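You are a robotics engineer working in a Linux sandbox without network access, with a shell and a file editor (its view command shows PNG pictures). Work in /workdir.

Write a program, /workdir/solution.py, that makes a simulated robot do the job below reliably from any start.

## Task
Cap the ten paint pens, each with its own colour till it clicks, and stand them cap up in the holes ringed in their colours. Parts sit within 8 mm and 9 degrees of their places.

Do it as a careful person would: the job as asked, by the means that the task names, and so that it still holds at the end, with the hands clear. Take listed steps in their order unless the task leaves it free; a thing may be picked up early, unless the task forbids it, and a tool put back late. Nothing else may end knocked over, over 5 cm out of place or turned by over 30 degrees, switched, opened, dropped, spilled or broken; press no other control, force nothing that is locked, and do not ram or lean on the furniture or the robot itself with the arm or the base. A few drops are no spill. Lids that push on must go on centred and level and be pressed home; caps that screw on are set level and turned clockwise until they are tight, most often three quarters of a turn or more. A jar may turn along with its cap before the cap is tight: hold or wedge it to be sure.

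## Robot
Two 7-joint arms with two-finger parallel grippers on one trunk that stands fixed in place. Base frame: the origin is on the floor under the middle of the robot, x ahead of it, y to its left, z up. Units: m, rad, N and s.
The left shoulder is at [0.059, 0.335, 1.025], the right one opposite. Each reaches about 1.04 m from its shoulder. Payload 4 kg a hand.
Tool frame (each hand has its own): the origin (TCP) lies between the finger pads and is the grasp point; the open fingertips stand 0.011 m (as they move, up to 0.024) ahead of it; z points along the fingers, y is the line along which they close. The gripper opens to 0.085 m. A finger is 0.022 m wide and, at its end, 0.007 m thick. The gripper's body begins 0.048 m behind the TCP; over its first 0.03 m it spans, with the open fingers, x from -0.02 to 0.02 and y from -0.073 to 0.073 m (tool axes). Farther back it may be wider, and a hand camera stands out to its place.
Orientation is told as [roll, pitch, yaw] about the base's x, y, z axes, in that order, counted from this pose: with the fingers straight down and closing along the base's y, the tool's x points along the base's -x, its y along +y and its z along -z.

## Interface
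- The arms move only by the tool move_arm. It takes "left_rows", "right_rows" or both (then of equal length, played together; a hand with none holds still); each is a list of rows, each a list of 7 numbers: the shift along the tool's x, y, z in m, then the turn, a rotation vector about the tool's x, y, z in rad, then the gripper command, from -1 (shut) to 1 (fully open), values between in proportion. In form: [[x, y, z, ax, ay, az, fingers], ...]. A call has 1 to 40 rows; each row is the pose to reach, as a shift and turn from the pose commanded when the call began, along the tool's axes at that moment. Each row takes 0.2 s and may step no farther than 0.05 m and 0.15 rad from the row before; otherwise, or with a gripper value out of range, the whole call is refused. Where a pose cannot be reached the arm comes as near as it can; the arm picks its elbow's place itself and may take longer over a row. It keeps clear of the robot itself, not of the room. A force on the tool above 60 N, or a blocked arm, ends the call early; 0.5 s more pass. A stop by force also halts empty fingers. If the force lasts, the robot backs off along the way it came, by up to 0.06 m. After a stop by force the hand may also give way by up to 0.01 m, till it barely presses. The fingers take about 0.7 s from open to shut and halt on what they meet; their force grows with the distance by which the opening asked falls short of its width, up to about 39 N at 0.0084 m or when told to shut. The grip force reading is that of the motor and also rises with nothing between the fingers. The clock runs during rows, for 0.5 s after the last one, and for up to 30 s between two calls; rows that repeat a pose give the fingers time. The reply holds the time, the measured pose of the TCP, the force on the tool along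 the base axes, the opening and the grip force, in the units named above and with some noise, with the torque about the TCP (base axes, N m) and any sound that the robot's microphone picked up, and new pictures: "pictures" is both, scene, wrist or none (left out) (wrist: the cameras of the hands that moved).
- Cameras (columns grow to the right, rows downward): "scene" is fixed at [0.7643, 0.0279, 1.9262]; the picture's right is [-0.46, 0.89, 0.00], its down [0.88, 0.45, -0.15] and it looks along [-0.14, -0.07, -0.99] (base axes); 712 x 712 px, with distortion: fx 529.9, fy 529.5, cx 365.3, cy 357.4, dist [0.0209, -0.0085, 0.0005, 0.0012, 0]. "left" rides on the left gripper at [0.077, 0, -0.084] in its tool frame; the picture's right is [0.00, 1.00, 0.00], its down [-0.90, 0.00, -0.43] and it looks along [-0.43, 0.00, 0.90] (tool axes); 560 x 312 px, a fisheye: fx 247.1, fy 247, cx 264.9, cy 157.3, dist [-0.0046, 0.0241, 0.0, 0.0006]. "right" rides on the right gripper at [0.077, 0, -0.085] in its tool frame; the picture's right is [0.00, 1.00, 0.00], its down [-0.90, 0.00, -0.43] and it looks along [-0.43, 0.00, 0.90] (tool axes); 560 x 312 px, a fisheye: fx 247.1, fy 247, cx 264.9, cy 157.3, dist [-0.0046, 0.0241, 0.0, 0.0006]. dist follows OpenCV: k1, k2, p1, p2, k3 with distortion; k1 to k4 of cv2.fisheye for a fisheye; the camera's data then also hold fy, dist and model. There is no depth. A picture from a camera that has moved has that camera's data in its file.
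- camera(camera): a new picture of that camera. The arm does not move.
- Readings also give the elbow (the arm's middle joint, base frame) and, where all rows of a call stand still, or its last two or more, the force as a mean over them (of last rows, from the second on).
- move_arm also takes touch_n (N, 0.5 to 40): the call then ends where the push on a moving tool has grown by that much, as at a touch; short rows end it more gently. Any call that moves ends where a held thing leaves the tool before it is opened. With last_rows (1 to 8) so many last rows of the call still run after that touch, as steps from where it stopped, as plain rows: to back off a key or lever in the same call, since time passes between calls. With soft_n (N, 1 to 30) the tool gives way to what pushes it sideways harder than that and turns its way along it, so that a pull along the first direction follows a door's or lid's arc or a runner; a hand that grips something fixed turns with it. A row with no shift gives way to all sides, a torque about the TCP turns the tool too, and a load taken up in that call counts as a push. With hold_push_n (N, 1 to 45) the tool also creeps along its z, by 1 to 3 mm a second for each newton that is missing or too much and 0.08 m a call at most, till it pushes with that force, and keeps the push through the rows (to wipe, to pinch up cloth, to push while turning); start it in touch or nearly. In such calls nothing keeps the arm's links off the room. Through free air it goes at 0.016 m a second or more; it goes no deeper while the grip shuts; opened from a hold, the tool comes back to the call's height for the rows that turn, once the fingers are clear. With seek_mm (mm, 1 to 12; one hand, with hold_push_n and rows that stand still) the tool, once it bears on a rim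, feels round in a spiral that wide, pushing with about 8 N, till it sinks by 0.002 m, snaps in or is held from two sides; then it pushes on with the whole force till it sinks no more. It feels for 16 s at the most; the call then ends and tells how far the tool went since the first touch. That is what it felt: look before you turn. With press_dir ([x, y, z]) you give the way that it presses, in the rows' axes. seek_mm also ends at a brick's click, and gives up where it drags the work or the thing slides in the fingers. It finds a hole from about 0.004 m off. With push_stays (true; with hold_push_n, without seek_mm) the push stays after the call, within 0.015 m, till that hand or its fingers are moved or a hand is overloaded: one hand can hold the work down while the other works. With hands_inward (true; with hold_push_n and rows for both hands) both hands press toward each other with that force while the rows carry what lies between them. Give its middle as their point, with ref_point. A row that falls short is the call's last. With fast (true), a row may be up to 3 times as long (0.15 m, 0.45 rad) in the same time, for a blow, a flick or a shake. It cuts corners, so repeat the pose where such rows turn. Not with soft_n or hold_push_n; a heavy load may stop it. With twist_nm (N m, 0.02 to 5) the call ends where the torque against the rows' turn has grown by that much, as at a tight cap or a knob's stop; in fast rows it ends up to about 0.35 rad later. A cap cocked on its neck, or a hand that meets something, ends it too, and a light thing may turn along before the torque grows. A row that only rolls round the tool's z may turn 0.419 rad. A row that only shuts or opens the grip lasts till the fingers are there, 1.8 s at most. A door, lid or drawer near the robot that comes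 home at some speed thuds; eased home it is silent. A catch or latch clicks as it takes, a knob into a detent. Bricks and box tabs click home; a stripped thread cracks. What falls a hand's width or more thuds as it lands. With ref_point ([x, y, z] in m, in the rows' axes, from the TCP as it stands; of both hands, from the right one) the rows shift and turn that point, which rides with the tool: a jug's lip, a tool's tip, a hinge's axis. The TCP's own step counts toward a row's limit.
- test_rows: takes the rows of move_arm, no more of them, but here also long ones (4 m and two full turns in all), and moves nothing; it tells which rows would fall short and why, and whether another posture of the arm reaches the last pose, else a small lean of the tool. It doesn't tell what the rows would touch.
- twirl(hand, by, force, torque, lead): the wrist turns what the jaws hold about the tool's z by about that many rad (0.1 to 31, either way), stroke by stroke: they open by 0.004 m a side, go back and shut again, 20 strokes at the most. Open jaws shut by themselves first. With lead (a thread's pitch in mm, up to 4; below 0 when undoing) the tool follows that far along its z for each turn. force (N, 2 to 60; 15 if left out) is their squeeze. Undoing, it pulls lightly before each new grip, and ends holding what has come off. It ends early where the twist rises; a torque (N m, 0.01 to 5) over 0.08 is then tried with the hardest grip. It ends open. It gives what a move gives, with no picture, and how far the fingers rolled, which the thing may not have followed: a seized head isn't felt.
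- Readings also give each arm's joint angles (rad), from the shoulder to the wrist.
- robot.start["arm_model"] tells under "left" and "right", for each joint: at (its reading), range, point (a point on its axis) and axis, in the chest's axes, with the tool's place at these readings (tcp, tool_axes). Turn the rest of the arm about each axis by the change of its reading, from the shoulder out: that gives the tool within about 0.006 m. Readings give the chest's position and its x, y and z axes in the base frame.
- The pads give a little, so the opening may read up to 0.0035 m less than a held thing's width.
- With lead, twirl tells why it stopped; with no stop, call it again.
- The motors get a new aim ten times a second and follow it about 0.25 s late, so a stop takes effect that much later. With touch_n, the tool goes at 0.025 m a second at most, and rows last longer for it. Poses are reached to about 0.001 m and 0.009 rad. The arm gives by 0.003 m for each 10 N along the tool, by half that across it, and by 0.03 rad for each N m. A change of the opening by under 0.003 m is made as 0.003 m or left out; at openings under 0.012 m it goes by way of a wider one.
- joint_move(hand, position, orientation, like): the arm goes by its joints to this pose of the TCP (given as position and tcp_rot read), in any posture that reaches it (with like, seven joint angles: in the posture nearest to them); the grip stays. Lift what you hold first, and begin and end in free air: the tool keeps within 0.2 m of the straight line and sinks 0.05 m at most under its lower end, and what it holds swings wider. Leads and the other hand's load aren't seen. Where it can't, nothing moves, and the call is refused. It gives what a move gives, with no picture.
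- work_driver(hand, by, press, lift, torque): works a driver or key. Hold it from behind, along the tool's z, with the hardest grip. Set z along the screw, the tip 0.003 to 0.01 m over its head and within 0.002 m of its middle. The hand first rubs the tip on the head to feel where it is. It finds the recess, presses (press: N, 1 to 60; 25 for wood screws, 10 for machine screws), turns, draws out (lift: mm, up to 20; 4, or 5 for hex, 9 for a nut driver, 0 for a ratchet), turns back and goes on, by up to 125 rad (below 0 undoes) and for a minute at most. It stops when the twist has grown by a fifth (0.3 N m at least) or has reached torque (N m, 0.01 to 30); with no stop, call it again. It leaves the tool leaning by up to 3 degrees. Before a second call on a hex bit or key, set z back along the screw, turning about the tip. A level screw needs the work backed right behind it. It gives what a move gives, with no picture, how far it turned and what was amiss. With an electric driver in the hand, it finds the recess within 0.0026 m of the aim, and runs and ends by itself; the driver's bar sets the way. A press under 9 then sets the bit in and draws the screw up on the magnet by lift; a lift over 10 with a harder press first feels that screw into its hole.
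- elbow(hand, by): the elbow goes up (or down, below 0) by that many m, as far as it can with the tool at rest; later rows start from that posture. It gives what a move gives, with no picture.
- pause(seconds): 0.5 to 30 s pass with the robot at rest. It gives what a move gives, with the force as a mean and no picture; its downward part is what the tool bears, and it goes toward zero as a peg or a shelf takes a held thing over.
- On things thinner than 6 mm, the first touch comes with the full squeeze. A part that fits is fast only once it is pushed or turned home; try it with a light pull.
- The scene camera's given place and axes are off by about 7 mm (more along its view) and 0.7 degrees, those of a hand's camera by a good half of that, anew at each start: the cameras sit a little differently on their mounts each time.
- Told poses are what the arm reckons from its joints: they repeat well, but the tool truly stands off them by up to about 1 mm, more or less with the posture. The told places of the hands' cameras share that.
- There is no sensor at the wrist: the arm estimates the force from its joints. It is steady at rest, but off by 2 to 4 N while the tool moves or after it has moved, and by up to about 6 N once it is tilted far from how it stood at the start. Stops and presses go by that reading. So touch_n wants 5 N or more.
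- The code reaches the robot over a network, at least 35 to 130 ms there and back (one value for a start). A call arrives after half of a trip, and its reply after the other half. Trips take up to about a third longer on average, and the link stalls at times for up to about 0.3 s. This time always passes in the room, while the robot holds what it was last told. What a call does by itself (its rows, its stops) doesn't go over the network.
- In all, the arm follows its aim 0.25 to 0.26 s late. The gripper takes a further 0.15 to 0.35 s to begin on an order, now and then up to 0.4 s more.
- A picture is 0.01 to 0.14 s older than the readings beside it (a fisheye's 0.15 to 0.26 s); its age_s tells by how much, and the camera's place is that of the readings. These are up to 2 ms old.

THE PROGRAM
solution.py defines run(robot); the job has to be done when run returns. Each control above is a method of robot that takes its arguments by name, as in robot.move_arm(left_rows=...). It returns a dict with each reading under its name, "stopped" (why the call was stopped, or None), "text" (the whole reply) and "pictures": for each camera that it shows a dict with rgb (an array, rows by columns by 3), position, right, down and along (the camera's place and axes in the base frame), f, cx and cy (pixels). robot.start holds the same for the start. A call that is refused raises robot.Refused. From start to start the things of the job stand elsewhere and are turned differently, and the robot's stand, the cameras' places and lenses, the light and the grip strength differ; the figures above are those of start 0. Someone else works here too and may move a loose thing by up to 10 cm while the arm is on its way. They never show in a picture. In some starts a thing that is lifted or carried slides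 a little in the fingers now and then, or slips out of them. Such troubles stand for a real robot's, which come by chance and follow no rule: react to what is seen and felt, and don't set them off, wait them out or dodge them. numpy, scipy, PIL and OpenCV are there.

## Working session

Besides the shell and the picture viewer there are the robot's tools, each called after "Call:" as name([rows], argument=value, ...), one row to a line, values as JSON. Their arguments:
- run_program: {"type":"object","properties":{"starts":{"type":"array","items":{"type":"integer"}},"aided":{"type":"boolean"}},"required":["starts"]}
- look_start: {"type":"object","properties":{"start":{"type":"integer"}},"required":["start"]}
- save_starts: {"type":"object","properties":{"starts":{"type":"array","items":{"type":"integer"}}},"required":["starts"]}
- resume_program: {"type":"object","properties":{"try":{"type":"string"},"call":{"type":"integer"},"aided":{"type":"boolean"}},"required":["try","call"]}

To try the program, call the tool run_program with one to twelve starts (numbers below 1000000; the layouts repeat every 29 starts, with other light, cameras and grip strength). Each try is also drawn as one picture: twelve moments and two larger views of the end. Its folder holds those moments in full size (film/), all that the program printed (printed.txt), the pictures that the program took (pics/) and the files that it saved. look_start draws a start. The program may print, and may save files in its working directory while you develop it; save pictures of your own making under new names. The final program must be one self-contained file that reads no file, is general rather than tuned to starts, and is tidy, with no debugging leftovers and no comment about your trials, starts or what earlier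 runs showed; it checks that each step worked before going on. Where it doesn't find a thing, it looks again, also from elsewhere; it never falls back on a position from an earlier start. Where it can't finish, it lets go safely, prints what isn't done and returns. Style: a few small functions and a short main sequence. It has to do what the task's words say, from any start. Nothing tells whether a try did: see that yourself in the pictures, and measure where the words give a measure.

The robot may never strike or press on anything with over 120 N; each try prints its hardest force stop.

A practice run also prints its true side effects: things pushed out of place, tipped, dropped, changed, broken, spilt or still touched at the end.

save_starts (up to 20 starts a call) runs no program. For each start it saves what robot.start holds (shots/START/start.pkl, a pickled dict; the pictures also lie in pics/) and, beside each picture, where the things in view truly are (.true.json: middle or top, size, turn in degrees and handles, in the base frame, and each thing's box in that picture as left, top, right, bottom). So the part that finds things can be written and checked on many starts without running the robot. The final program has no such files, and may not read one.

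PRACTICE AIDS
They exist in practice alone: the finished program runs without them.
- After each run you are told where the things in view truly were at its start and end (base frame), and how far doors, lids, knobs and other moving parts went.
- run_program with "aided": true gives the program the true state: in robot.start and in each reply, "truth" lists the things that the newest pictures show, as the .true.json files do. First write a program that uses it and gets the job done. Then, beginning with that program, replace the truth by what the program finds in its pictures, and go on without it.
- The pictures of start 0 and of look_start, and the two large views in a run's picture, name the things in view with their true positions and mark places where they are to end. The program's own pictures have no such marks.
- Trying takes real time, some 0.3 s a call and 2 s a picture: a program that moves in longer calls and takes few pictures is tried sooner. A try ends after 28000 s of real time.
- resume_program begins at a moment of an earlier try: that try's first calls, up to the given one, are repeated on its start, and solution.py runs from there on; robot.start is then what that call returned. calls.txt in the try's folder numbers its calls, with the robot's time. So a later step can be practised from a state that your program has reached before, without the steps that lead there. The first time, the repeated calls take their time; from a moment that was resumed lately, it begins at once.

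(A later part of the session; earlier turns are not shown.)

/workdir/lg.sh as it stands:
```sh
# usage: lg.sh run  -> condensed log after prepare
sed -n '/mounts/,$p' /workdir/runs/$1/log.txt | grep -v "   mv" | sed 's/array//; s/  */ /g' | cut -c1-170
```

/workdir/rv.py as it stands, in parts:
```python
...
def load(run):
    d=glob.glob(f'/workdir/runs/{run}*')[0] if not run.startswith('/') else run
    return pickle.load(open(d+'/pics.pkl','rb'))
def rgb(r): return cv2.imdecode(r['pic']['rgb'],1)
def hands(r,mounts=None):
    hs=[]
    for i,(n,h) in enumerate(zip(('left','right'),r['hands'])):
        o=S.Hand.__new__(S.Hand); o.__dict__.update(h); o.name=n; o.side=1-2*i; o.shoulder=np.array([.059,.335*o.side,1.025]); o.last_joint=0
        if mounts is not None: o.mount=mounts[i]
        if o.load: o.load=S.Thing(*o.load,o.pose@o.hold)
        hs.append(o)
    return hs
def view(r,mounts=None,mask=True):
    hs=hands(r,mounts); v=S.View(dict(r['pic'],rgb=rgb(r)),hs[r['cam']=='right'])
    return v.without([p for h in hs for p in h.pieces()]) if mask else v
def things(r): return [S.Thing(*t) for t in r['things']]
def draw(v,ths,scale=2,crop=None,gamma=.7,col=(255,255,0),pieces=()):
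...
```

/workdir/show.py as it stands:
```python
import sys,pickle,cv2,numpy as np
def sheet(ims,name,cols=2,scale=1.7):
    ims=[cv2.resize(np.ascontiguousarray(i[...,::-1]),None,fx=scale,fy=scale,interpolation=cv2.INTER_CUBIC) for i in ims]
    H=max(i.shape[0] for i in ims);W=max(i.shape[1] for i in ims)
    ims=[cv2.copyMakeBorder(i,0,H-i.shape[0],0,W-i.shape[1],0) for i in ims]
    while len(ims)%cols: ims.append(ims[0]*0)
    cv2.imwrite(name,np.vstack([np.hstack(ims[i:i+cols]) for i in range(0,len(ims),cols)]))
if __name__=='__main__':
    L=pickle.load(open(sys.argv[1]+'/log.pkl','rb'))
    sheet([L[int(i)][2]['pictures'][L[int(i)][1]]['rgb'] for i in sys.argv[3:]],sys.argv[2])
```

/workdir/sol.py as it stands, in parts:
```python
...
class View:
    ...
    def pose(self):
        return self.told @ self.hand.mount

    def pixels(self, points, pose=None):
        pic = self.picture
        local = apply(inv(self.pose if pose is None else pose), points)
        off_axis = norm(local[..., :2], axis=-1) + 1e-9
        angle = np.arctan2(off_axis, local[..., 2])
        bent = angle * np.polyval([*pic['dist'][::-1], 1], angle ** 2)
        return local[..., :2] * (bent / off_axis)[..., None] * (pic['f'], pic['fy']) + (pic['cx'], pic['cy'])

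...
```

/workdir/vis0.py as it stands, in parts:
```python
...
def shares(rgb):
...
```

```bash
cd /workdir; sh lg.sh 010_start25 | cut -c6- | head -75
```

```text
5.2 c15 p10 mounts [-0.2 3.8 -0.4 4.5 -0.7 1.9 2.5 0.7 5.5 2.7 3.8 -0.1 0.3 -0.9 4.4 1.4 4.5 3.1] rms 0.38 [7, 7, 10, 9, 7, 4, 2, 4, 9]
5.2 c15 p10 FINISH_PEN pink
5.2 c15 p10 PICK right pen 
53.5 c17 p11 find pink pen [ 726.8 -272.4 781. 4.6 0. ] match 0.87 err [-2.2 1.6 -0. ]
53.5 c17 p11 grip right pink pen cost 0.4 [ 0. 7. -2.2 -7.2] gap 3.1 open 20.6
59.7 c21 p11 PICK left cap
61.9 c23 p12 find pink cap [659.7 279.7 774.5 37.1 0. ] match 0.98 err None
61.9 c23 p12 grip left pink cap cost 0.6 [10.9 5.4 -0. 0.4] gap 3.7 open 21.2
67.9 c28 p13 mouth dark 0.68 0.55 [ -10.5 19.1 -179.9]
67.9 c28 p13 PRESS_CAP right left
73.2 c31 p15 hold left cap [ -10.5 19.1 -179.9] -> [ -11. 20.4 -176.6] match 0.84 true None
73.2 c31 p15 hold right pen [12.2 16.9 -1.9] -> [13.1 19. 0.3] match 0.63 true (([13.2, 19.3, 0.3]), 119, 118)
73.2 c31 p15 meet cost 0.9 roll 270 [ 40.2 19. -179.9] pen [ 696.2 7.6 1038.1 -158.5 -28.3]
75.4 c32 p15 CLOSE [10.3]
77.7 c33 p15 CLOSE [ 4.2 -1.5 -2.3 -5.2 -4.9 -4.9 -1.5 8.2]
79.9 c34 p15 CLOSE [ 3.4 -1.9 -3. -5.3 -4.9 -4.6 -4.4 -4.4 -5. 7.4]
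82.5 c35 p15 CLOSE [5.7]
84.9 c37 p15 HAND_OVER right 
91.0 c40 p17 hold right capped pen [13.1 19. 0.3] -> [11.9 19.8 0.3] match 0.66 true (([12.8, 18.8, -0. ]), 61, 60)
91.0 c40 p17 meet cost 0.1 roll 270 [-40.3 55.3 45. ] pen [ 665.6 -11. 1018.8 40. 30.2]
99.1 c45 p17 STAND_PEN left
101.9 c48 p19 hold left capped pen [-41.5 56.3 44.6] -> [-42.9 56.4 45.1] match 0.38 true (([-41.3, 55.3, 0.4]), 1, 1)
101.9 c48 p19 find stand [ 726.5 -174.2 802. -179.1 0. ] match 0.82 err [ 0.5 0.8 -0. ]
111.7 c56 p22 FINISH_PEN orange
111.7 c56 p22 PICK right pen 
117.8 c58 p23 find orange pen [ 729.3 -305.3 781. 4.7 0. ] match 0.88 err [-1.7 1.7 0. ]
117.8 c58 p23 grip right orange pen cost 0.2 [ 4.5 8.4 -0.3 -8.1] gap 3.5 open 21.0
124.0 c62 p23 HAND_OVER right 
127.8 c65 p25 hold right pen [28.4 16. -0.6] -> [28.6 21. 3.4] match 0.36 true (([29.8, 17.3, -0.2]), 90, 88)
127.8 c65 p25 meet cost 0.8 roll 240 [-4. 15. -0.] pen [ 659.8 3.1 1028. -3.7 1.6]
129.9 c66 p25 CLOSE [8.2]
131.1 c67 p25 CLOSE [8.2]
132.4 c68 p25 CLOSE [8.5]
134.8 c70 p25 PICK right cap
138.3 c72 p26 find orange cap [ 813.5 -532.9 768.5 -177.8 -0. ] match 0.95 err [0.5 1.1 0.5]
138.3 c72 p26 grip right orange cap cost 0.7 [ 3.5 2.7 19.5 -3.7] gap 3.7 open 21.2
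144.2 c77 p27 mouth dark 1.22 1.18 [ 2.3 23.4 -19.5]
144.2 c77 p27 PRESS_CAP left right
147.0 c78 p27 SETBACK the orange cap slipped from the right hand
147.0 c78 p27 FINISH_PEN orange
147.0 c78 p27 SURVEY 
152.2 c84 p31 find stand [ 726.2 -174.5 802. -178.8 0. ] match 0.69 err [ 0.2 0.5 -0. ]
152.2 c84 p31 find tray [725.6 195.5 760. 0.1 0. ] match 0.88 err None
152.2 c84 p31 find tray [ 739.7 -377.8 760. 4.6 -0. ] match 0.96 err None
152.2 c84 p31 find red pen [723. 156.2 781. -0.1 0. ] match 0.88 err [0. 1.2 0. ]
152.2 c84 p31 find yellow pen [722.5 223.3 781. 0.9 -0. ] match 0.86 err [-0.5 0.3 0. ]
152.2 c84 p31 find green pen [723.6 86.5 781. 0.1 -0. ] match 0.89 err [ 0.6 -0.5 -0. ]
152.2 c84 p31 find teal pen [ 737. -370.6 781. 4.6 -0. ] match 0.89 err [ 0. 2.4 -0. ]
152.2 c84 p31 find blue pen [ 734.8 -336.8 781. 4.4 0. ] match 0.82 err [ 0.8 2.2 -0. ]
152.2 c84 p31 find purple pen [723.5 190.1 781. 0.1 0. ] match 0.91 err [0.5 1.1 0. ]
152.2 c84 p31 find brown pen [ 740.4 -404.9 781. 4.8 -0. ] match 0.91 err [ 1.4 2.1 -0. ]
152.2 c84 p31 find black pen [724.2 120.8 781. 0.1 -0. ] match 0.89 err [ 1.2 -0.2 0. ]
152.2 c84 p31 find red cap [ 727.2 -449.6 774.5 110.6 -0. ] match 0.95 err [ 2.2 -1.6 0.5]
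152.2 c84 p31 find orange cap [ 733. -262.6 774.5 88.5 0. ] match 1.00 err [ 1. 1.4 -2.5]
152.2 c84 p31 find yellow cap [626.1 224.7 768.5 89. 0. ] match 0.99 err [ 0.1 -0.3 0.5]
152.2 c84 p31 find green cap [ 618.3 -477.4 768.5 50.2 -0. ] match 0.99 err [0.3 1.6 0.5]
152.2 c84 p31 find teal cap None match 0.00 err None
152.2 c84 p31 find blue cap [742.2 371.2 768.5 0.9 0. ] match 1.00 err None
152.2 c84 p31 find purple cap [ 783. -483.7 780. 102.8 90. ] match 1.00 err None
152.2 c84 p31 find brown cap [ 744.8 -480.5 774.5 42.6 0. ] match 0.91 err None
152.2 c84 p31 find black cap [726.7 334.6 768.5 3. 0. ] match 0.58 err None
152.2 c84 p31 PICK right cap
171.4 c86 p32 find orange cap [ 734.9 -265.8 768.5 82.9 0. ] match 0.97 err [ 2.9 -1.8 -8.5]
171.4 c86 p32 grip right orange cap cost 9.8 [-11. -3. -1.2 -24.3] gap -0.1 open 20.5
177.6 c91 p33 mouth dark 0.54 0.50 [ 10.6 29.1 178.8]
177.6 c91 p33 PRESS_CAP left right
182.8 c94 p35 hold left pen [-3.4 14.8 0.5] -> [-3.5 16. 1.7] match 0.35 true (([-1.9, 17.9, 0.5]), 119, 119)
182.8 c94 p35 hold right cap [ 10.6 29.1 178.8] -> [ 11.6 20.5 -175. ] match 0.87 true (([11.7, 20.2, 0.3]), 127, 125)
182.8 c94 p35 meet cost 0.8 roll 90 [ 61.3 30.2 178.8] pen [ 695.2 -7. 1040. 158.6 -29.4]
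184.9 c95 p35 CLOSE [12.9]
187.2 c96 p35 CLOSE [ 7. 1. -1.6 -3.9 -4.7 -4.7 -1. 11. ]
189.4 c97 p35 CLOSE [10.4]
191.8 c99 p35 HAND_OVER left 
191.8 c99 p35 CLOSE [ 12.9 2.5 -11.8 -11.5 15.9 22.3 30.1 38.5 47.1 48.4 50.2 52.3 53.6 53.8 51.2 46.5 42.6 39. 36. 34.4 34.5 32.9 28.3 25.5 25.2 27.4 31.9 35.7 41.2
199.0 c102 p37 hold left capped pen [-3.5 16. 1.7] -> [-6.8 12.5 2.8] match 0.24 true (([-3.7, 17.5, 0.3]), 20, 44)
```

```bash
cd /workdir && sh lg.sh 010_start11 | cut -c6- | grep -v "find [a-z]* \(pen\|cap\)" | head -40; grep "black cap" runs/010_start11/log.txt | cut -c1-150; grep -h mouth runs/010*/log.txt -B1 | grep -v "^--\|   mv" | cut -c1-100
```

```text
4.9 c15 p10 mounts [-2.3 4.9 0.8 0.6 6.3 1.4 0.5 0.5 -0.5 2.8 14.7 -1.1 0.4 -0.4 -0.7 -3.4 -1.2 -2.9] rms 0.37 [6, 6, 9, 10, 7, 3, 7, 2, 7, 7]
4.9 c15 p10 FINISH_PEN green
4.9 c15 p10 PICK left pen 
55.0 c17 p11 grip left green pen cost 0.1 [ 0. 8.7 0.3 13.2] gap 3.8 open 21.3
61.1 c21 p11 PICK right cap
64.1 c23 p12 grip right green cap cost 0.0 [-0. 5.5 -0.6 -0.4] gap 106.1 open 26.5
70.1 c28 p13 mouth dark 0.85 0.41 [ -0.5 18.3 -179.4]
70.1 c28 p13 PRESS_CAP left right
75.3 c31 p15 hold left pen [12. 15.3 0.5] -> [11.4 16.2 0.5] match 0.45 true (([12.9, 16. , -0.3]), 120, 120)
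75.3 c31 p15 hold right cap [ -0.5 18.3 -179.4] -> [ 0.1 19.3 -178.6] match 0.88 true (([ 0.7, 18.8, -1. ]), 60, 121)
75.3 c31 p15 meet cost 0.7 roll 90 [ 50.2 17.8 -179.4] pen [ 666.4 -7.6 1038.5 159.9 -29.8]
79.9 c34 p15 SETBACK the green cap did not click; it touched 35 mm short
79.9 c34 p15 FINISH_PEN green
79.9 c34 p15 PRESS_CAP left right
79.9 c34 p15 CLOSE [13.7 18.6 25.1 43.2 61.8 61.9 61.8 62.2 63.8 66.6 70.6 72.7 74.1 76.1 78.5 80.5 81.4 82.1 83.3 84.6]
85.5 c37 p17 hold left pen [11.4 16.2 0.5] -> [11.3 19.7 0.5] match 0.52 true (([12. , 16.2, 0.3]), 75, 75)
85.5 c37 p17 hold right cap [ 0.1 19.3 1.4] -> [ 0.3 19.9 1.9] match 0.93 true (([ 0.6, 19.1, -0.6]), 76, 75)
85.5 c37 p17 meet cost 0.0 roll 90 [-50.6 20.6 1.4] pen [ 632. -2.1 1023.1 0.4 14.9]
89.8 c39 p17 CLOSE [20. 14. 8. 2. -1.7 -1.7 12. 24. ]
94.3 c42 p17 HAND_OVER left 
97.2 c45 p19 hold left capped pen [11.3 19.7 0.5] -> [13.1 17.3 0.6] match 0.64 true (([13.1, 15.9, 0.6]), 46, 45)
97.2 c45 p19 meet cost 0.3 roll 90 [-24.1 66.7 65. ] pen [ 647.1 14.5 1019.2 -79.6 45.1]
103.7 c50 p19 STAND_PEN right
106.1 c53 p21 hold right capped pen [-24.5 67. 64.9] -> [-24.5 68.3 65.1] match 0.79 true (([-24.5, 67.2, -0.3]), 1, 0)
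106.1 c53 p21 find stand [648.9 155.8 802. 161.9 -0. ] match 0.94 err [-0.1 -0.2 -1. ]
116.2 c61 p24 FINISH_PEN black
116.2 c61 p24 PICK left pen 
122.0 c63 p25 grip left black pen cost 0.3 [ 0.3 7.8 0.8 20.1] gap 3.8 open 21.3
127.9 c67 p25 PICK right cap
131.3 c69 p26 SETBACK the black cap is not where it was
131.3 c69 p26 FINISH_PEN black
131.3 c69 p26 SURVEY 
137.1 c75 p30 find stand [648.9 156. 802. 161.9 -0. ] match 0.75 err [-0.1 0. -2. ]
137.1 c75 p30 find tray [625.9 398.9 760. -0.3 -0. ] match 0.86 err None
137.1 c75 p30 find tray [ 625. -195.5 760. 11.8 0. ] match 0.85 err None
137.1 c75 p30 PICK right cap
158.4 c77 p31 SETBACK the black cap is not where it was
158.4 c77 p31 FINISH_PEN black
158.4 c77 p31 SURVEY 
164.2 c83 p35 find stand [649.1 156. 802. 161.8 0. ] match 0.75 err [ 0.1 0. -2. ]
   88   24.9 c15 p10   find black cap [ 482.  -547.3  768.5   86.     0. ] match 0.64 err None
  265  131.3 c69 p26   find black cap None match 0.42 err None
  265  131.3 c69 p26 SETBACK the black cap is not where it was
  297  137.1 c75 p30   find black cap [ 481.7 -547.6  768.5   85.2   -0. ] match 0.65 err None
  323  158.4 c77 p31   find black cap None match 0.40 err None
  323  158.4 c77 p31 SETBACK the black cap is not where it was
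  353  164.2 c83 p35   find black cap [ 483.3 -538.1  780.  -129.2   90. ] match 0.62 err None
  377  184.0 c85 p36   find black cap [ 480.9 -428.6  768.5   91.6   -0. ] match 0.47 err None
  383  187.6 c87 p37   find black cap [ 425.1 -416.4  768.5   90.7   -0. ] match 0.47 err None
  387  189.3 c89 p38   find black cap [ 378.6 -406.4  768.5   89.     0. ] match 0.47 err None
  387  189.3 c89 p38   grip right black cap cost 0.0 [-0.   5.3 -3.1  3.1] gap 1000.0 open 26.5
  398  195.9 c94 p38 SETBACK missed the black cap
  404  198.1 c96 p39   find black cap [ 348.7 -404.2  768.5   87.7   -0. ] match 0.50 err None
  404  198.1 c96 p39   grip right black cap cost 0.1 [-0.1  4.6 -1.3  7.3] gap 1000.0 open 26.5
  415  204.6 c101 p39 SETBACK missed the black cap
  419  205.8 c103 p40   find black cap [ 332.9 -394.5  768.5   89.1   -0. ] match 0.50 err None
  419  205.8 c103 p40   grip right black cap cost 0.2 [-0.1  4.2 -0.  10. ] gap 1000.0 open 26.5
  427  212.6 c108 p40 SETBACK missed the black cap
  430  213.9 c110 p41   find black cap [ 205.9 -455.8  768.5   -0.8    0. ] match 0.54 err None
  438  217.6 c112 p42   find black cap [ 233.4 -440.1  768.5   89.7   -0. ] match 0.51 err None
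  445  221.1 c114 p43   find black cap None match 0.40 err None
  445  221.1 c114 p43 SETBACK the black cap is not where it was
  143   70.0 c36 p18   mouth dark 1.15 1.00 [ 0.2 19.2 -6.1]
  254  126.7 c76 p30   mouth dark 0.77 0.38 [  0.1  20.1 170. ]
  390  194.0 c122 p44   mouth dark 1.01 1.14 [ 3.6 19.  -0.8]
  141   70.1 c28 p13   mouth dark 0.85 0.41 [  -0.5   18.3 -179.4]
  136   70.0 c28 p13   mouth dark 1.64 0.93 [-0.1 24.  88.4]
  246  125.7 c68 p25   mouth dark 1.06 0.83 [-6.2 20.  -2. ]
  358  184.8 c108 p37   mouth dark 1.04 0.81 [-1.5 21.3  2.6]
  133   67.9 c28 p13   mouth dark 0.68 0.55 [ -10.5   19.1 -179.9]
  279  144.2 c77 p27   mouth dark 1.22 1.18 [  2.3  23.4 -19.5]
  354  177.6 c91 p33   mouth dark 0.54 0.50 [ 10.6  29.1 178.8]
```

```bash
cd /workdir && cat > t34.py <<'E'
from rv import *
ims=[]
for run,idx in (('010_start0',(18,30,44)),('010_start11',(13,)),('010_start13',(25,37)),('010_start25',(13,27,33))):
    L=load(run)
    for i in idx:
        r=L[i-1]; v=view(r,mask=False); hs=hands(r)
        cap=[h.load for h in hs if h.load and h.load.kind=='cap']
        ims.append(draw(v,cap,4,(cap[0].pose[:3,3],80,100)))
L=load('010_start25')
for i in (32,):
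    r=L[i-1]; v=view(r,mask=False); ims.append(draw(v,things(r),4,(np.array([.733,-.264,.775]),80,100)))
sheet(ims,'v/a.png',5,1)
E
python3 t34.py; sed -n '/PICK right cap/,/SETBACK/p' runs/010_start25/log.txt | head -16 | cut -c1-230;  sh lg.sh 010_start25 | cut -c6- | sed -n '76,90p'; sh lg.sh 010_start0 | grep -A8 "mouth dark 0.77"
```

```text
  259  134.8 c70 p25 PICK right cap
  265  138.3 c71 p25    mv 14    l* p[ 638.2  419.7 1049.2] w14.8 F[0.4 0.  2.1] q[-0.4  1.2  0.2  1.2  0. ] r* p[ 778.4 -538.1  853.6] w36.4 F[0.  0.9 0.9] q[-0.5  0.8  0.3  1.   0.3]
  266  138.3 c72 p26   find orange cap [ 813.5 -532.9  768.5 -177.8   -0. ] match 0.95 err [0.5 1.1 0.5]
  267  138.3 c72 p26   grip right orange cap cost 0.7 [ 3.5  2.7 19.5 -3.7] gap 3.7 open 21.2
  269  140.2 c73 p26    mv 4    r* p[ 795.4 -536.7  808.9] w21.6 F[0.5 1.5 2. ] q[-0.5  0.8  0.3  0.9  0.3]
  271  141.6 c74 p26    mv 1 {'touch_n': 8}   l p[ 638.2  419.8 1049.2] w14.8 F[ 0.6 -0.3  2.4] q[-0.4  1.2  0.2  1.2  0. ] r* p[ 803.4 -533.9  789.4] w21.6 F[1.  0.8 0.6] q[-0.4  0.8  0.3  0.9  0.3]
  273  142.8 c75 p26    mv 1    r* p[ 803.6 -533.8  789.8] w16.8 F[0.4 2.4 1.7] q[-0.4  0.8  0.3  0.9  0.3]
  277  144.2 c76 p26    mv 4    r* p[ 783.3 -538.8  866.4] w16.8 F[ 0.3  1.8 -0.4] q[-0.5  0.8  0.3  1.   0.3]
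  279  144.2 c77 p27   mouth dark 1.22 1.18 [  2.3  23.4 -19.5]
  279  144.2 c77 p27 PRESS_CAP left right
  284  147.0 c78 p27    mv 12  stopped in row 9 (right hand): the held thing left the tool; the commanded pose is now the measured one thud l* p[ 666.7   21.8 1041. ] w14.8 F[-0.3  0.7 -1.6] q[-0.7  0.8 -0.4  1.3 -0.3] r* p[ 710.5
  284  147.0 c78 p27 SETBACK the orange cap slipped from the right hand
  314  152.2 c84 p31 PICK right cap
  339  171.4 c85 p31    mv 19    l* p[ 640.1  420.3 1050.2] w14.8 F[ 1.2 -0.3  0.9] q[-0.5  1.2  0.2  1.2  0. ] r* p[ 694.1 -269.6  860.1] w36.1 F[-1.8  1.1  1.1] q[-0.7  1.6  1.   0.6  0.7]
  341  171.4 c86 p32   find orange cap [ 734.9 -265.8  768.5   82.9    0. ] match 0.97 err [ 2.9 -1.8 -8.5]
  341  171.4 c86 p32   grip right orange cap cost 9.8 [-11.   -3.   -1.2 -24.3] gap -0.1 open 20.5
199.0 c102 p37 meet cost 0.3 roll 90 [-24.1 66.7 65. ] pen [ 675.7 18.2 1016.3 -80.4 45.9]
205.9 c107 p37 SETBACK the right hand missed the orange capped pen
205.9 c107 p37 FINISH_PEN orange
205.9 c107 p37 HAND_OVER left 
205.9 c107 p37 CLOSE [19.7 13.2 26. 40.1]
207.8 c110 p39 hold left capped pen [-6.8 12.5 2.8] -> [-8.6 6.4 8.6] match 0.19 true (([-3.9, 17.2, -0.4]), 17, 39)
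207.8 c110 p39 meet cost 0.3 roll 90 [-24.1 66.7 65. ] pen [ 674.2 19.3 1019.2 -83. 50.5]
209.8 c111 p39 CLOSE [3.4]
214.7 c115 p39 SETBACK the right hand missed the orange capped pen
214.7 c115 p39 FINISH_PEN blue
214.7 c115 p39 PICK right pen 
219.7 c117 p40 find blue pen [ 732.6 -337.4 781. 4.5 -0. ] match 0.90 err [-1.4 1.6 -0. ]
219.7 c117 p40 grip right blue pen cost 0.1 [ -0.3 8.5 -2.4 -14.1] gap 3.8 open 21.3
225.7 c121 p40 PRESS_CAP right left
229.4 c124 p42 hold left capped pen [-8.6 6.4 8.6] -> [-10. 3.3 9.1] match 0.15 true (([-4.6, 17.2, 0. ]), 59, 74)
 254 126.7 c76 p30 mouth dark 0.77 0.38 [ 0.1 20.1 170. ]
 254 126.7 c76 p30 PRESS_CAP left right
 270 132.1 c79 p32 hold left pen [ 10.2 24.3 -30.1] -> [ 10.5 22.9 -31. ] match 0.45 true (([12.3, 21.9, 0.4]), 135, 135)
 270 132.1 c79 p32 hold right cap [ 0.1 20.1 170. ] -> [ -0.6 20.9 170.1] match 0.94 true (([-0.3, 20.7, -0.7]), 45, 135)
 270 132.1 c79 p32 meet cost 1.0 roll 90 [ 50. 28.9 170. ] pen [ 691.3 5.5 1043.8 -159.3 -45.2]
 279 137.1 c82 p32 SETBACK the orange cap did not click; it touched 35 mm short
 279 137.1 c82 p32 FINISH_PEN orange
 279 137.1 c82 p32 PRESS_CAP left right
 292 142.1 c85 p34 hold left pen [ 10.5 22.9 -31. ] -> [ 10.4 23.3 -27.6] match 0.59 true (([13.1, 21.8, -0.4]), 91, 88)
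```

View /workdir/v/a.png

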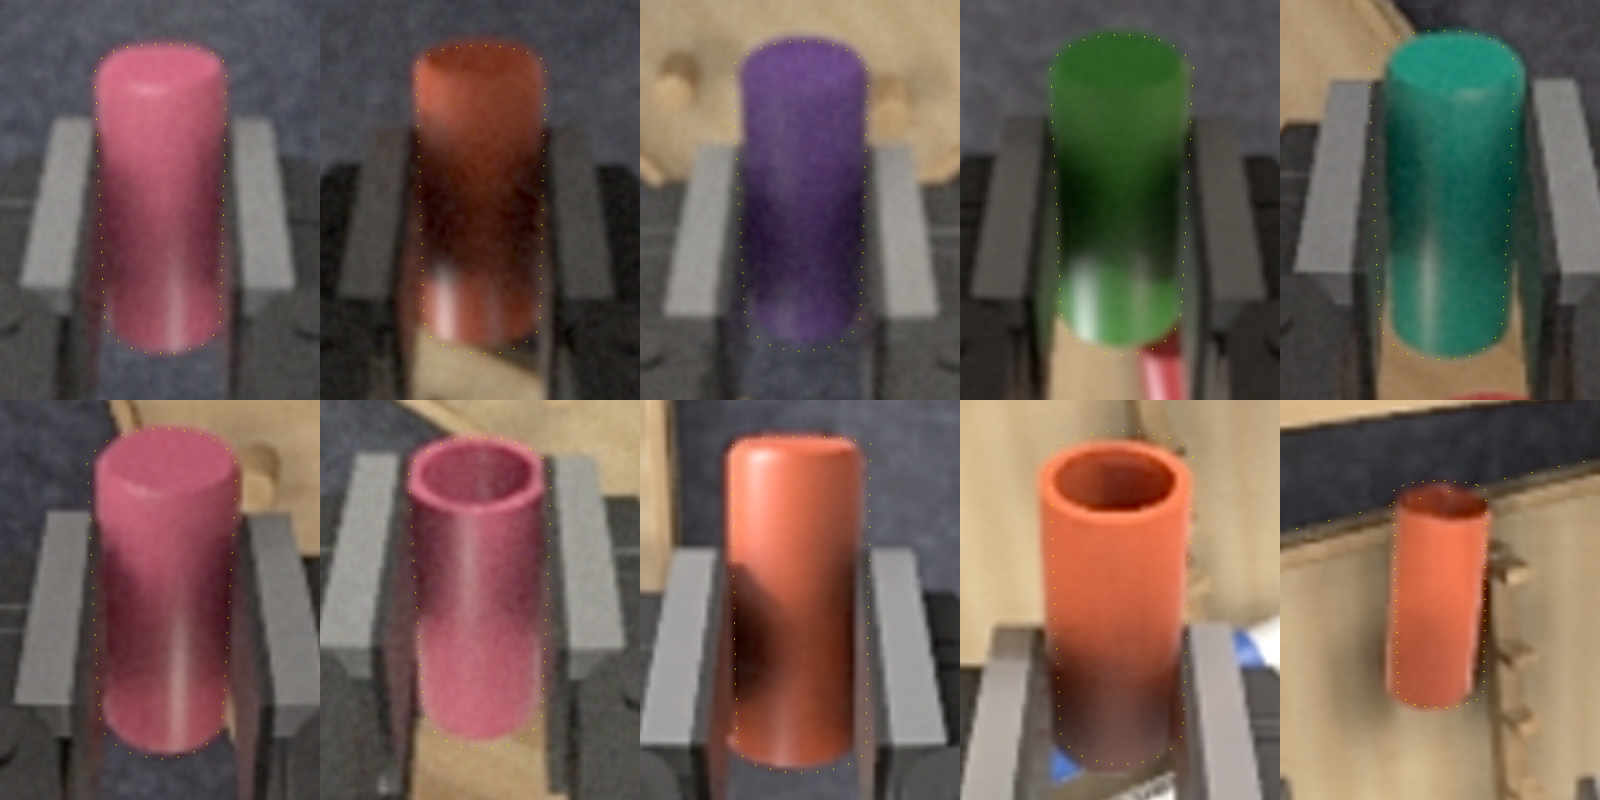

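```bash
cd /workdir && cat > t35.py <<'E'
from rv import *
ims=[]
for run,idx in (('010_start25',(24,25,34,35,36,37)),('010_start11',(16,17))):
    L=load(run)
    for i in idx:
        r=L[i-1]; v=view(r); hs=hands(r)
        ld=[h.load for h in hs if h.load]; pen=[t for t in ld if 'pen' in t.kind][0]
        a=draw(v,ld,2,None,col=(0,255,255)); m=cv2.resize(v.open,None,fx=2,fy=2)[...,None]; a=(a*(.55+.45*m)).astype(np.uint8)
        sh=np.dstack([v.shares[pen.colour],v.shares['white'],v.shares['wood']]); sh=cv2.resize((sh*255).astype(np.uint8),None,fx=2,fy=2)
        c=v.pixels(pen.pose[None,:3,3])[0]; x=int(np.clip(c[0]*2-240,0,1120-480)); ims+=[a[:,x:x+480],sh[:,x:x+480]]
sheet(ims,'v/a.png',8,.5)
sheet(ims[:8],'v/a.png',4,.9);sheet(ims[8:],'v/b.png',4,.9)
E
python3 t35.py
```

```text
(no output)
```

View /workdir/v/a.png

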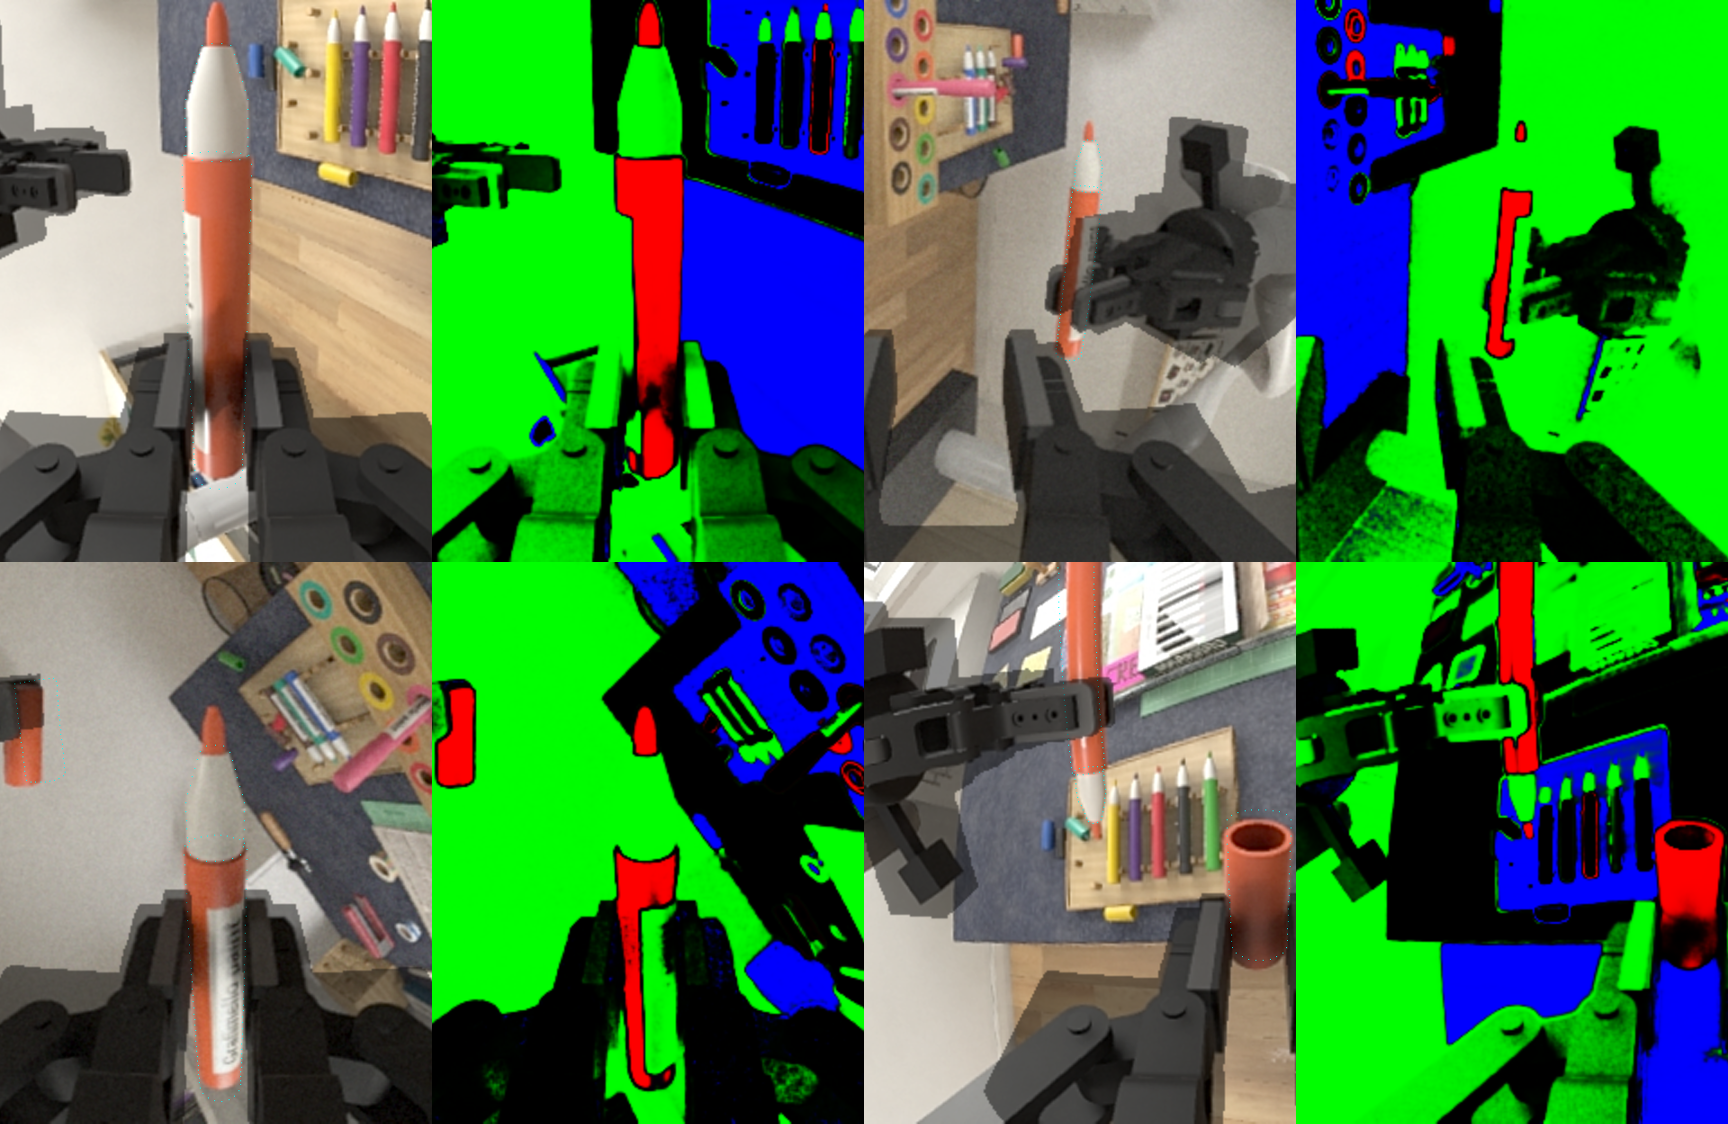

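View /workdir/v/b.png

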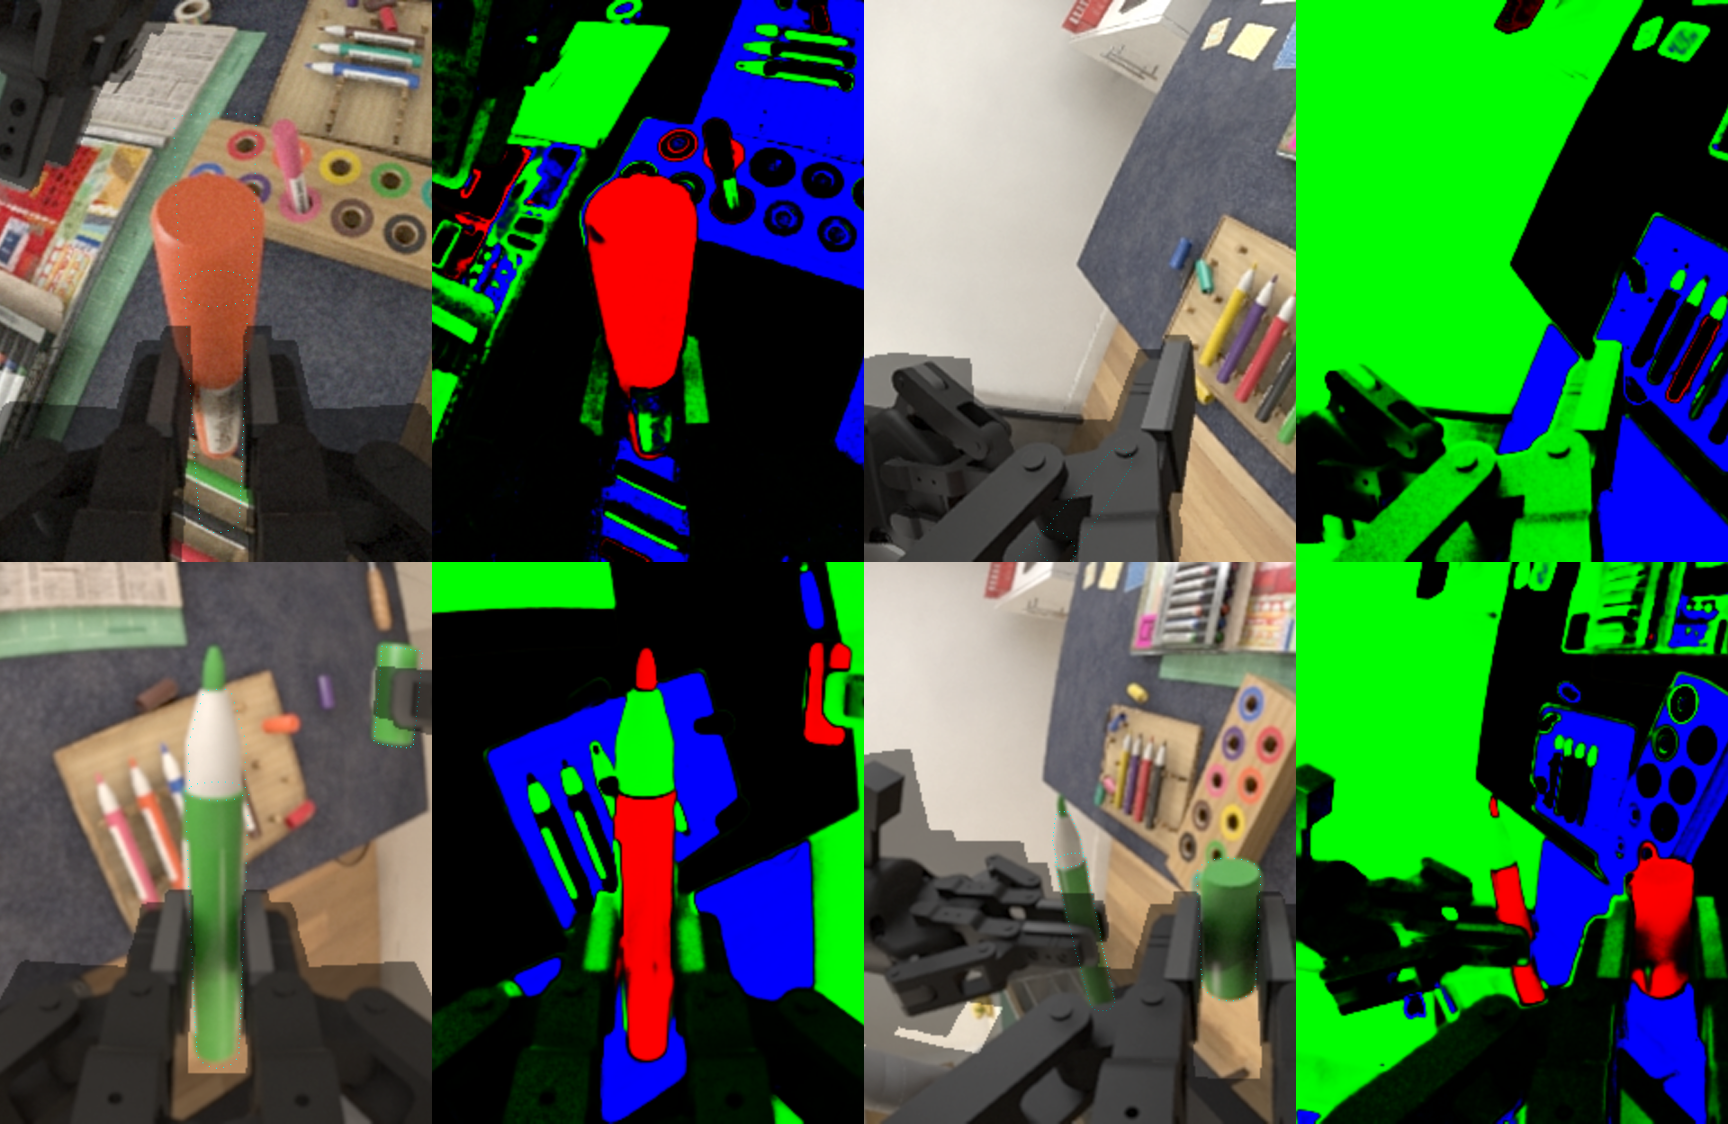

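```bash
cd /workdir && cat > t36.py <<'E'
from rv import *
ims=[]
for run,pts in (('010_start11',[(.70,.53),(.482,-.547)]),('010_start25',[(.727,.335)]),('010_start13',[None])):
    L=load(run); M=[h['mount'] for h in L[-1]['hands']]; th=things(L[10])
    for p in pts:
        if p is None: p=[t for t in th if t.colour=='black' and t.kind=='cap'][0].pose[:2,3]; print(p)
        for i in range(4):
            r=L[i]
            if (r['cam']=='left')!=(p[1]>0): continue
            v=view(r,M); c=np.r_[p,.768]; u=v.pixels(c[None])[0]
            a=cv2.getRectSubPix((255*(v.rgb.clip(0,255)/255)**.5).astype(np.uint8),(110,90),tuple(map(float,u)))
            b=cv2.getRectSubPix((255*np.dstack([v.shares['black'],v.shares['brown'],v.shares['cloth']])*(.5+.5*v.open[...,None])).astype(np.uint8),(110,90),tuple(map(float,u)))
            ims+=[a,b]
sheet(ims,'v/a.png',4,4)
E
python3 t36.py; grep -h "find black cap\|find brown cap" runs/010*/log.txt | head -8 | cut -c1-120
```

```text
[0.5 0.3]
   93   26.7 c21 p14   find brown cap [ 698.  -352.5  774.5    4.9    0. ] match 0.68 err None
   93   26.7 c21 p14   find black cap [711.9 357.2 774.5  14.6  -0. ] match 0.66 err None
   87   24.9 c15 p10   find brown cap [ 721.3 -153.8  768.5  117.7    0. ] match 0.88 err None
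   88   24.9 c15 p10   find black cap [ 482.  -547.3  768.5   86.     0. ] match 0.64 err None
  265  131.3 c69 p26   find black cap None match 0.42 err None
  297  137.1 c75 p30   find brown cap [ 720.9 -153.9  768.5  116.1    0. ] match 0.89 err None
  297  137.1 c75 p30   find black cap [ 481.7 -547.6  768.5   85.2   -0. ] match 0.65 err None
  323  158.4 c77 p31   find black cap None match 0.40 err None
```

View /workdir/v/a.png

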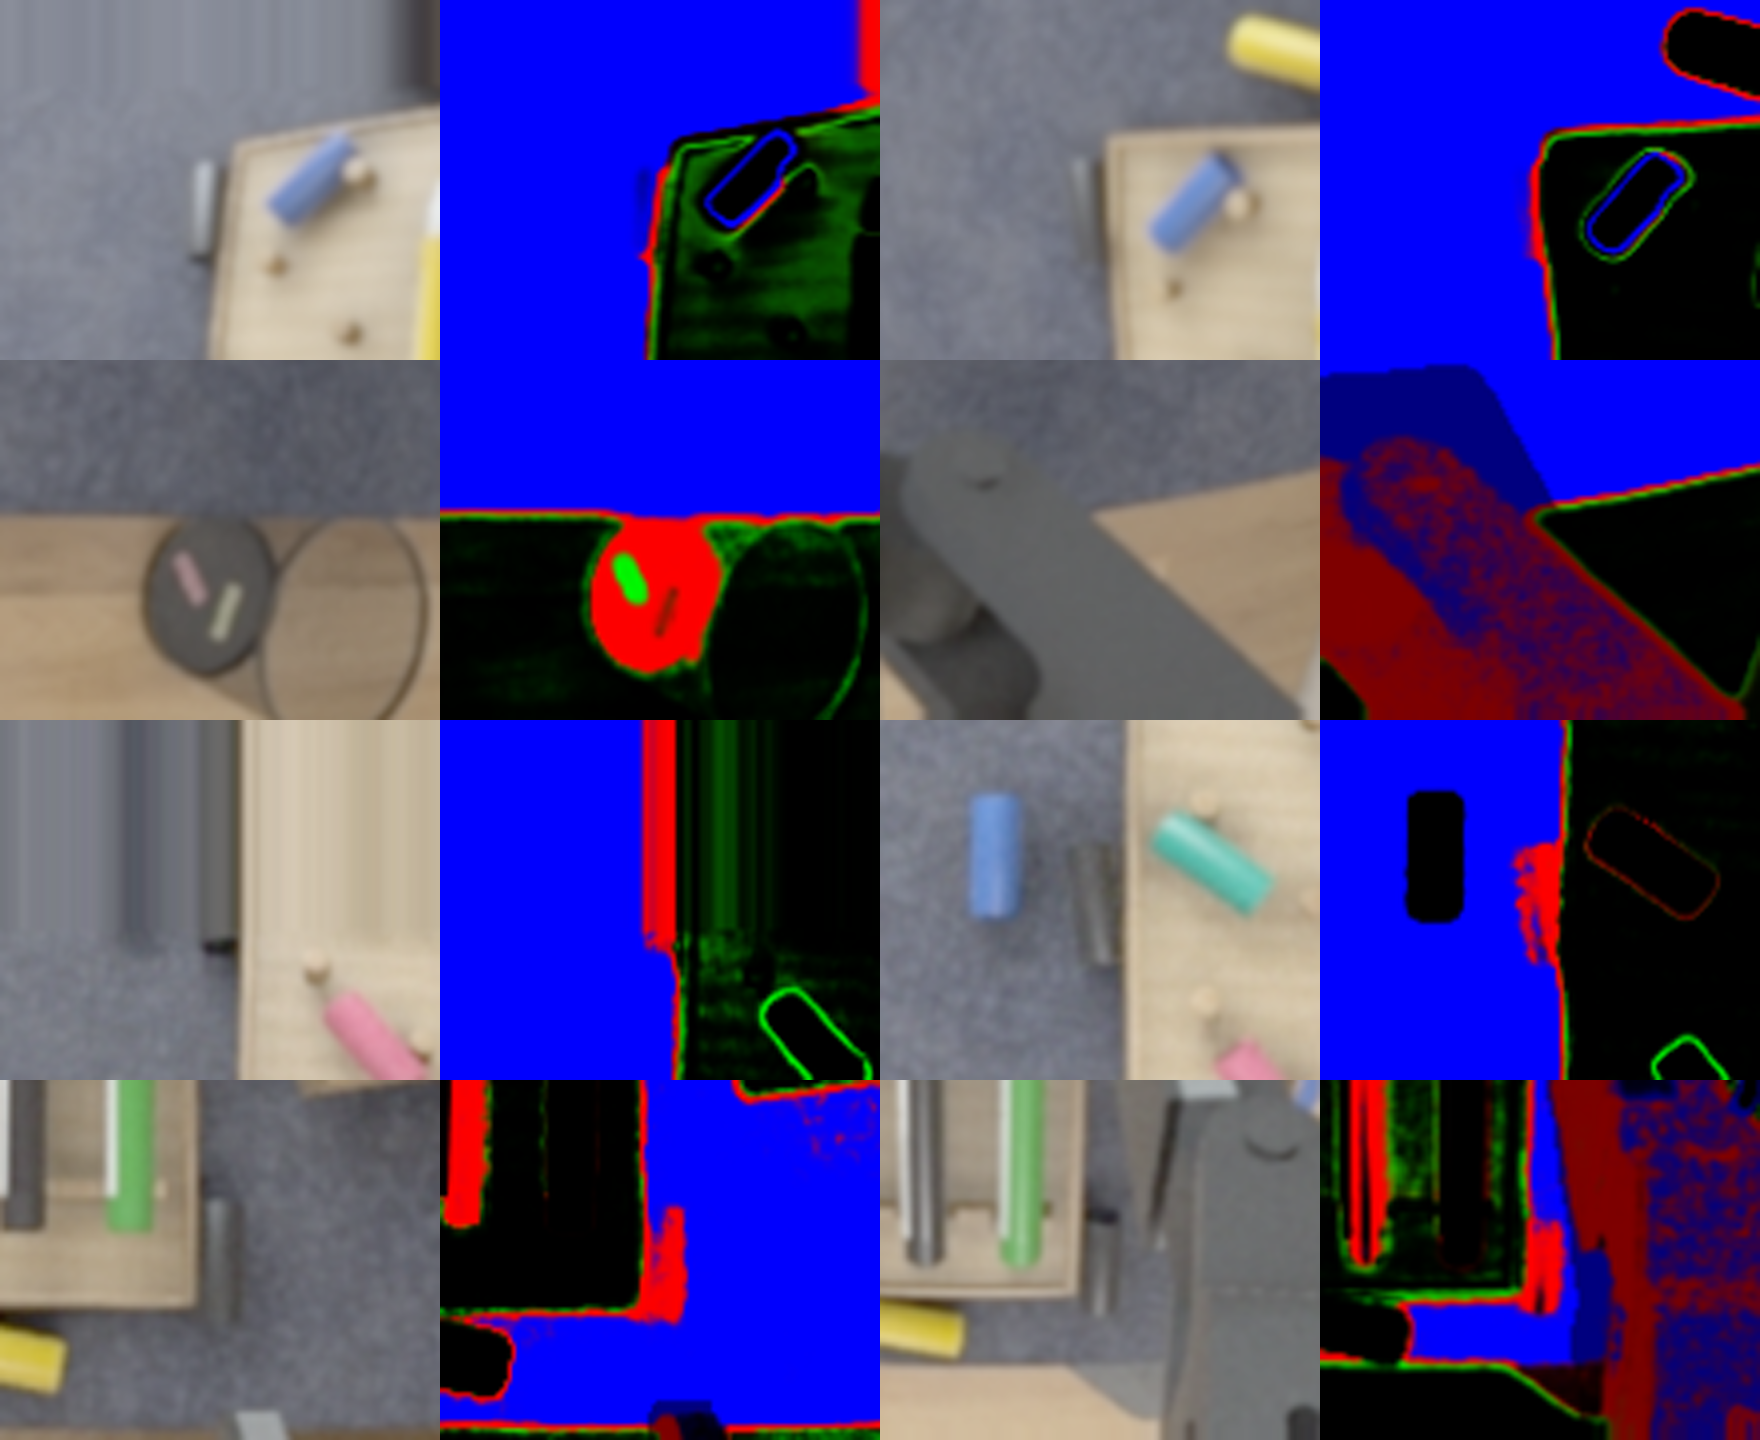

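```bash
cd /workdir && cat t25.py | head -30; python3 - <<'E'
import pickle,glob
for d in sorted(glob.glob('/workdir/runs/008*')):
    L=pickle.load(open(d+'/log.pkl','rb')); print(d[-8:],[(l[0],l[1][0]) for l in L][:14],len(L))
E
cat > t37.py <<'E'
from rv import *
ims=[]
for run,p in (('010_start11',(.70,.53)),('010_start25',(.727,.335)),('010_start13',(.508,.252))):
    L=load(run); M=[h['mount'] for h in L[-1]['hands']]
    for i in (0,2):
        v=view(L[i],M); u=v.pixels(np.r_[p,.768][None])[0]
        t=np.log(cv2.GaussianBlur(v.rgb,(0,0),.8)+3); c=t[...,2]-t[...,0]; g=t[...,1]-.5*(t[...,0]+t[...,2]); l=t.mean(-1)
        f=lambda a:cv2.getRectSubPix(a.astype(np.float32),(70,70),tuple(map(float,u)))
        cm=lambda a,lo,hi:cv2.applyColorMap((255*((f(a)-lo)/(hi-lo)).clip(0,1)).astype(np.uint8),cv2.COLORMAP_JET)[...,::-1]
        ims+=[cm(c,-.1,.3),cm(g,-.1,.1),cm(l,3.2,5)]
sheet(ims,'v/a.png',6,4)
E
python3 t37.py
```

```text
exec(open('src/a_geo.py').read()+open('src/b_see.py').read()+open('src/c_hand.py').read())
import pickle,time,util,sys
from show import sheet
np.set_printoptions(suppress=True,precision=2,linewidth=170)
st=util.load(25)
L=pickle.load(open('runs/008_start25/log.pkl','rb')); T=util.truth(25)
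pic=lambda i:L[i][2]['pictures'][L[i][1]]
hands={h:Hand(h,st) for h in('left','right')}
def view(i):
    for h in hands.values(): h.read(L[i][3])
    v=View(pic(i),hands[L[i][1]]); v.open*=1-v.covered(hands['left'].pieces()+hands['right'].pieces()); return v
show=lambda p:np.r_[p[:3,3]*1e3,np.degrees(np.arctan2(p[1,0],p[0,0])),np.degrees(np.arcsin(p[2,0]))]Traceback (most recent call last):
  File "<stdin>", line 3, in <module>
FileNotFoundError: [Errno 2] No such file or directory: '/workdir/runs/008_start11/log.pkl'
```

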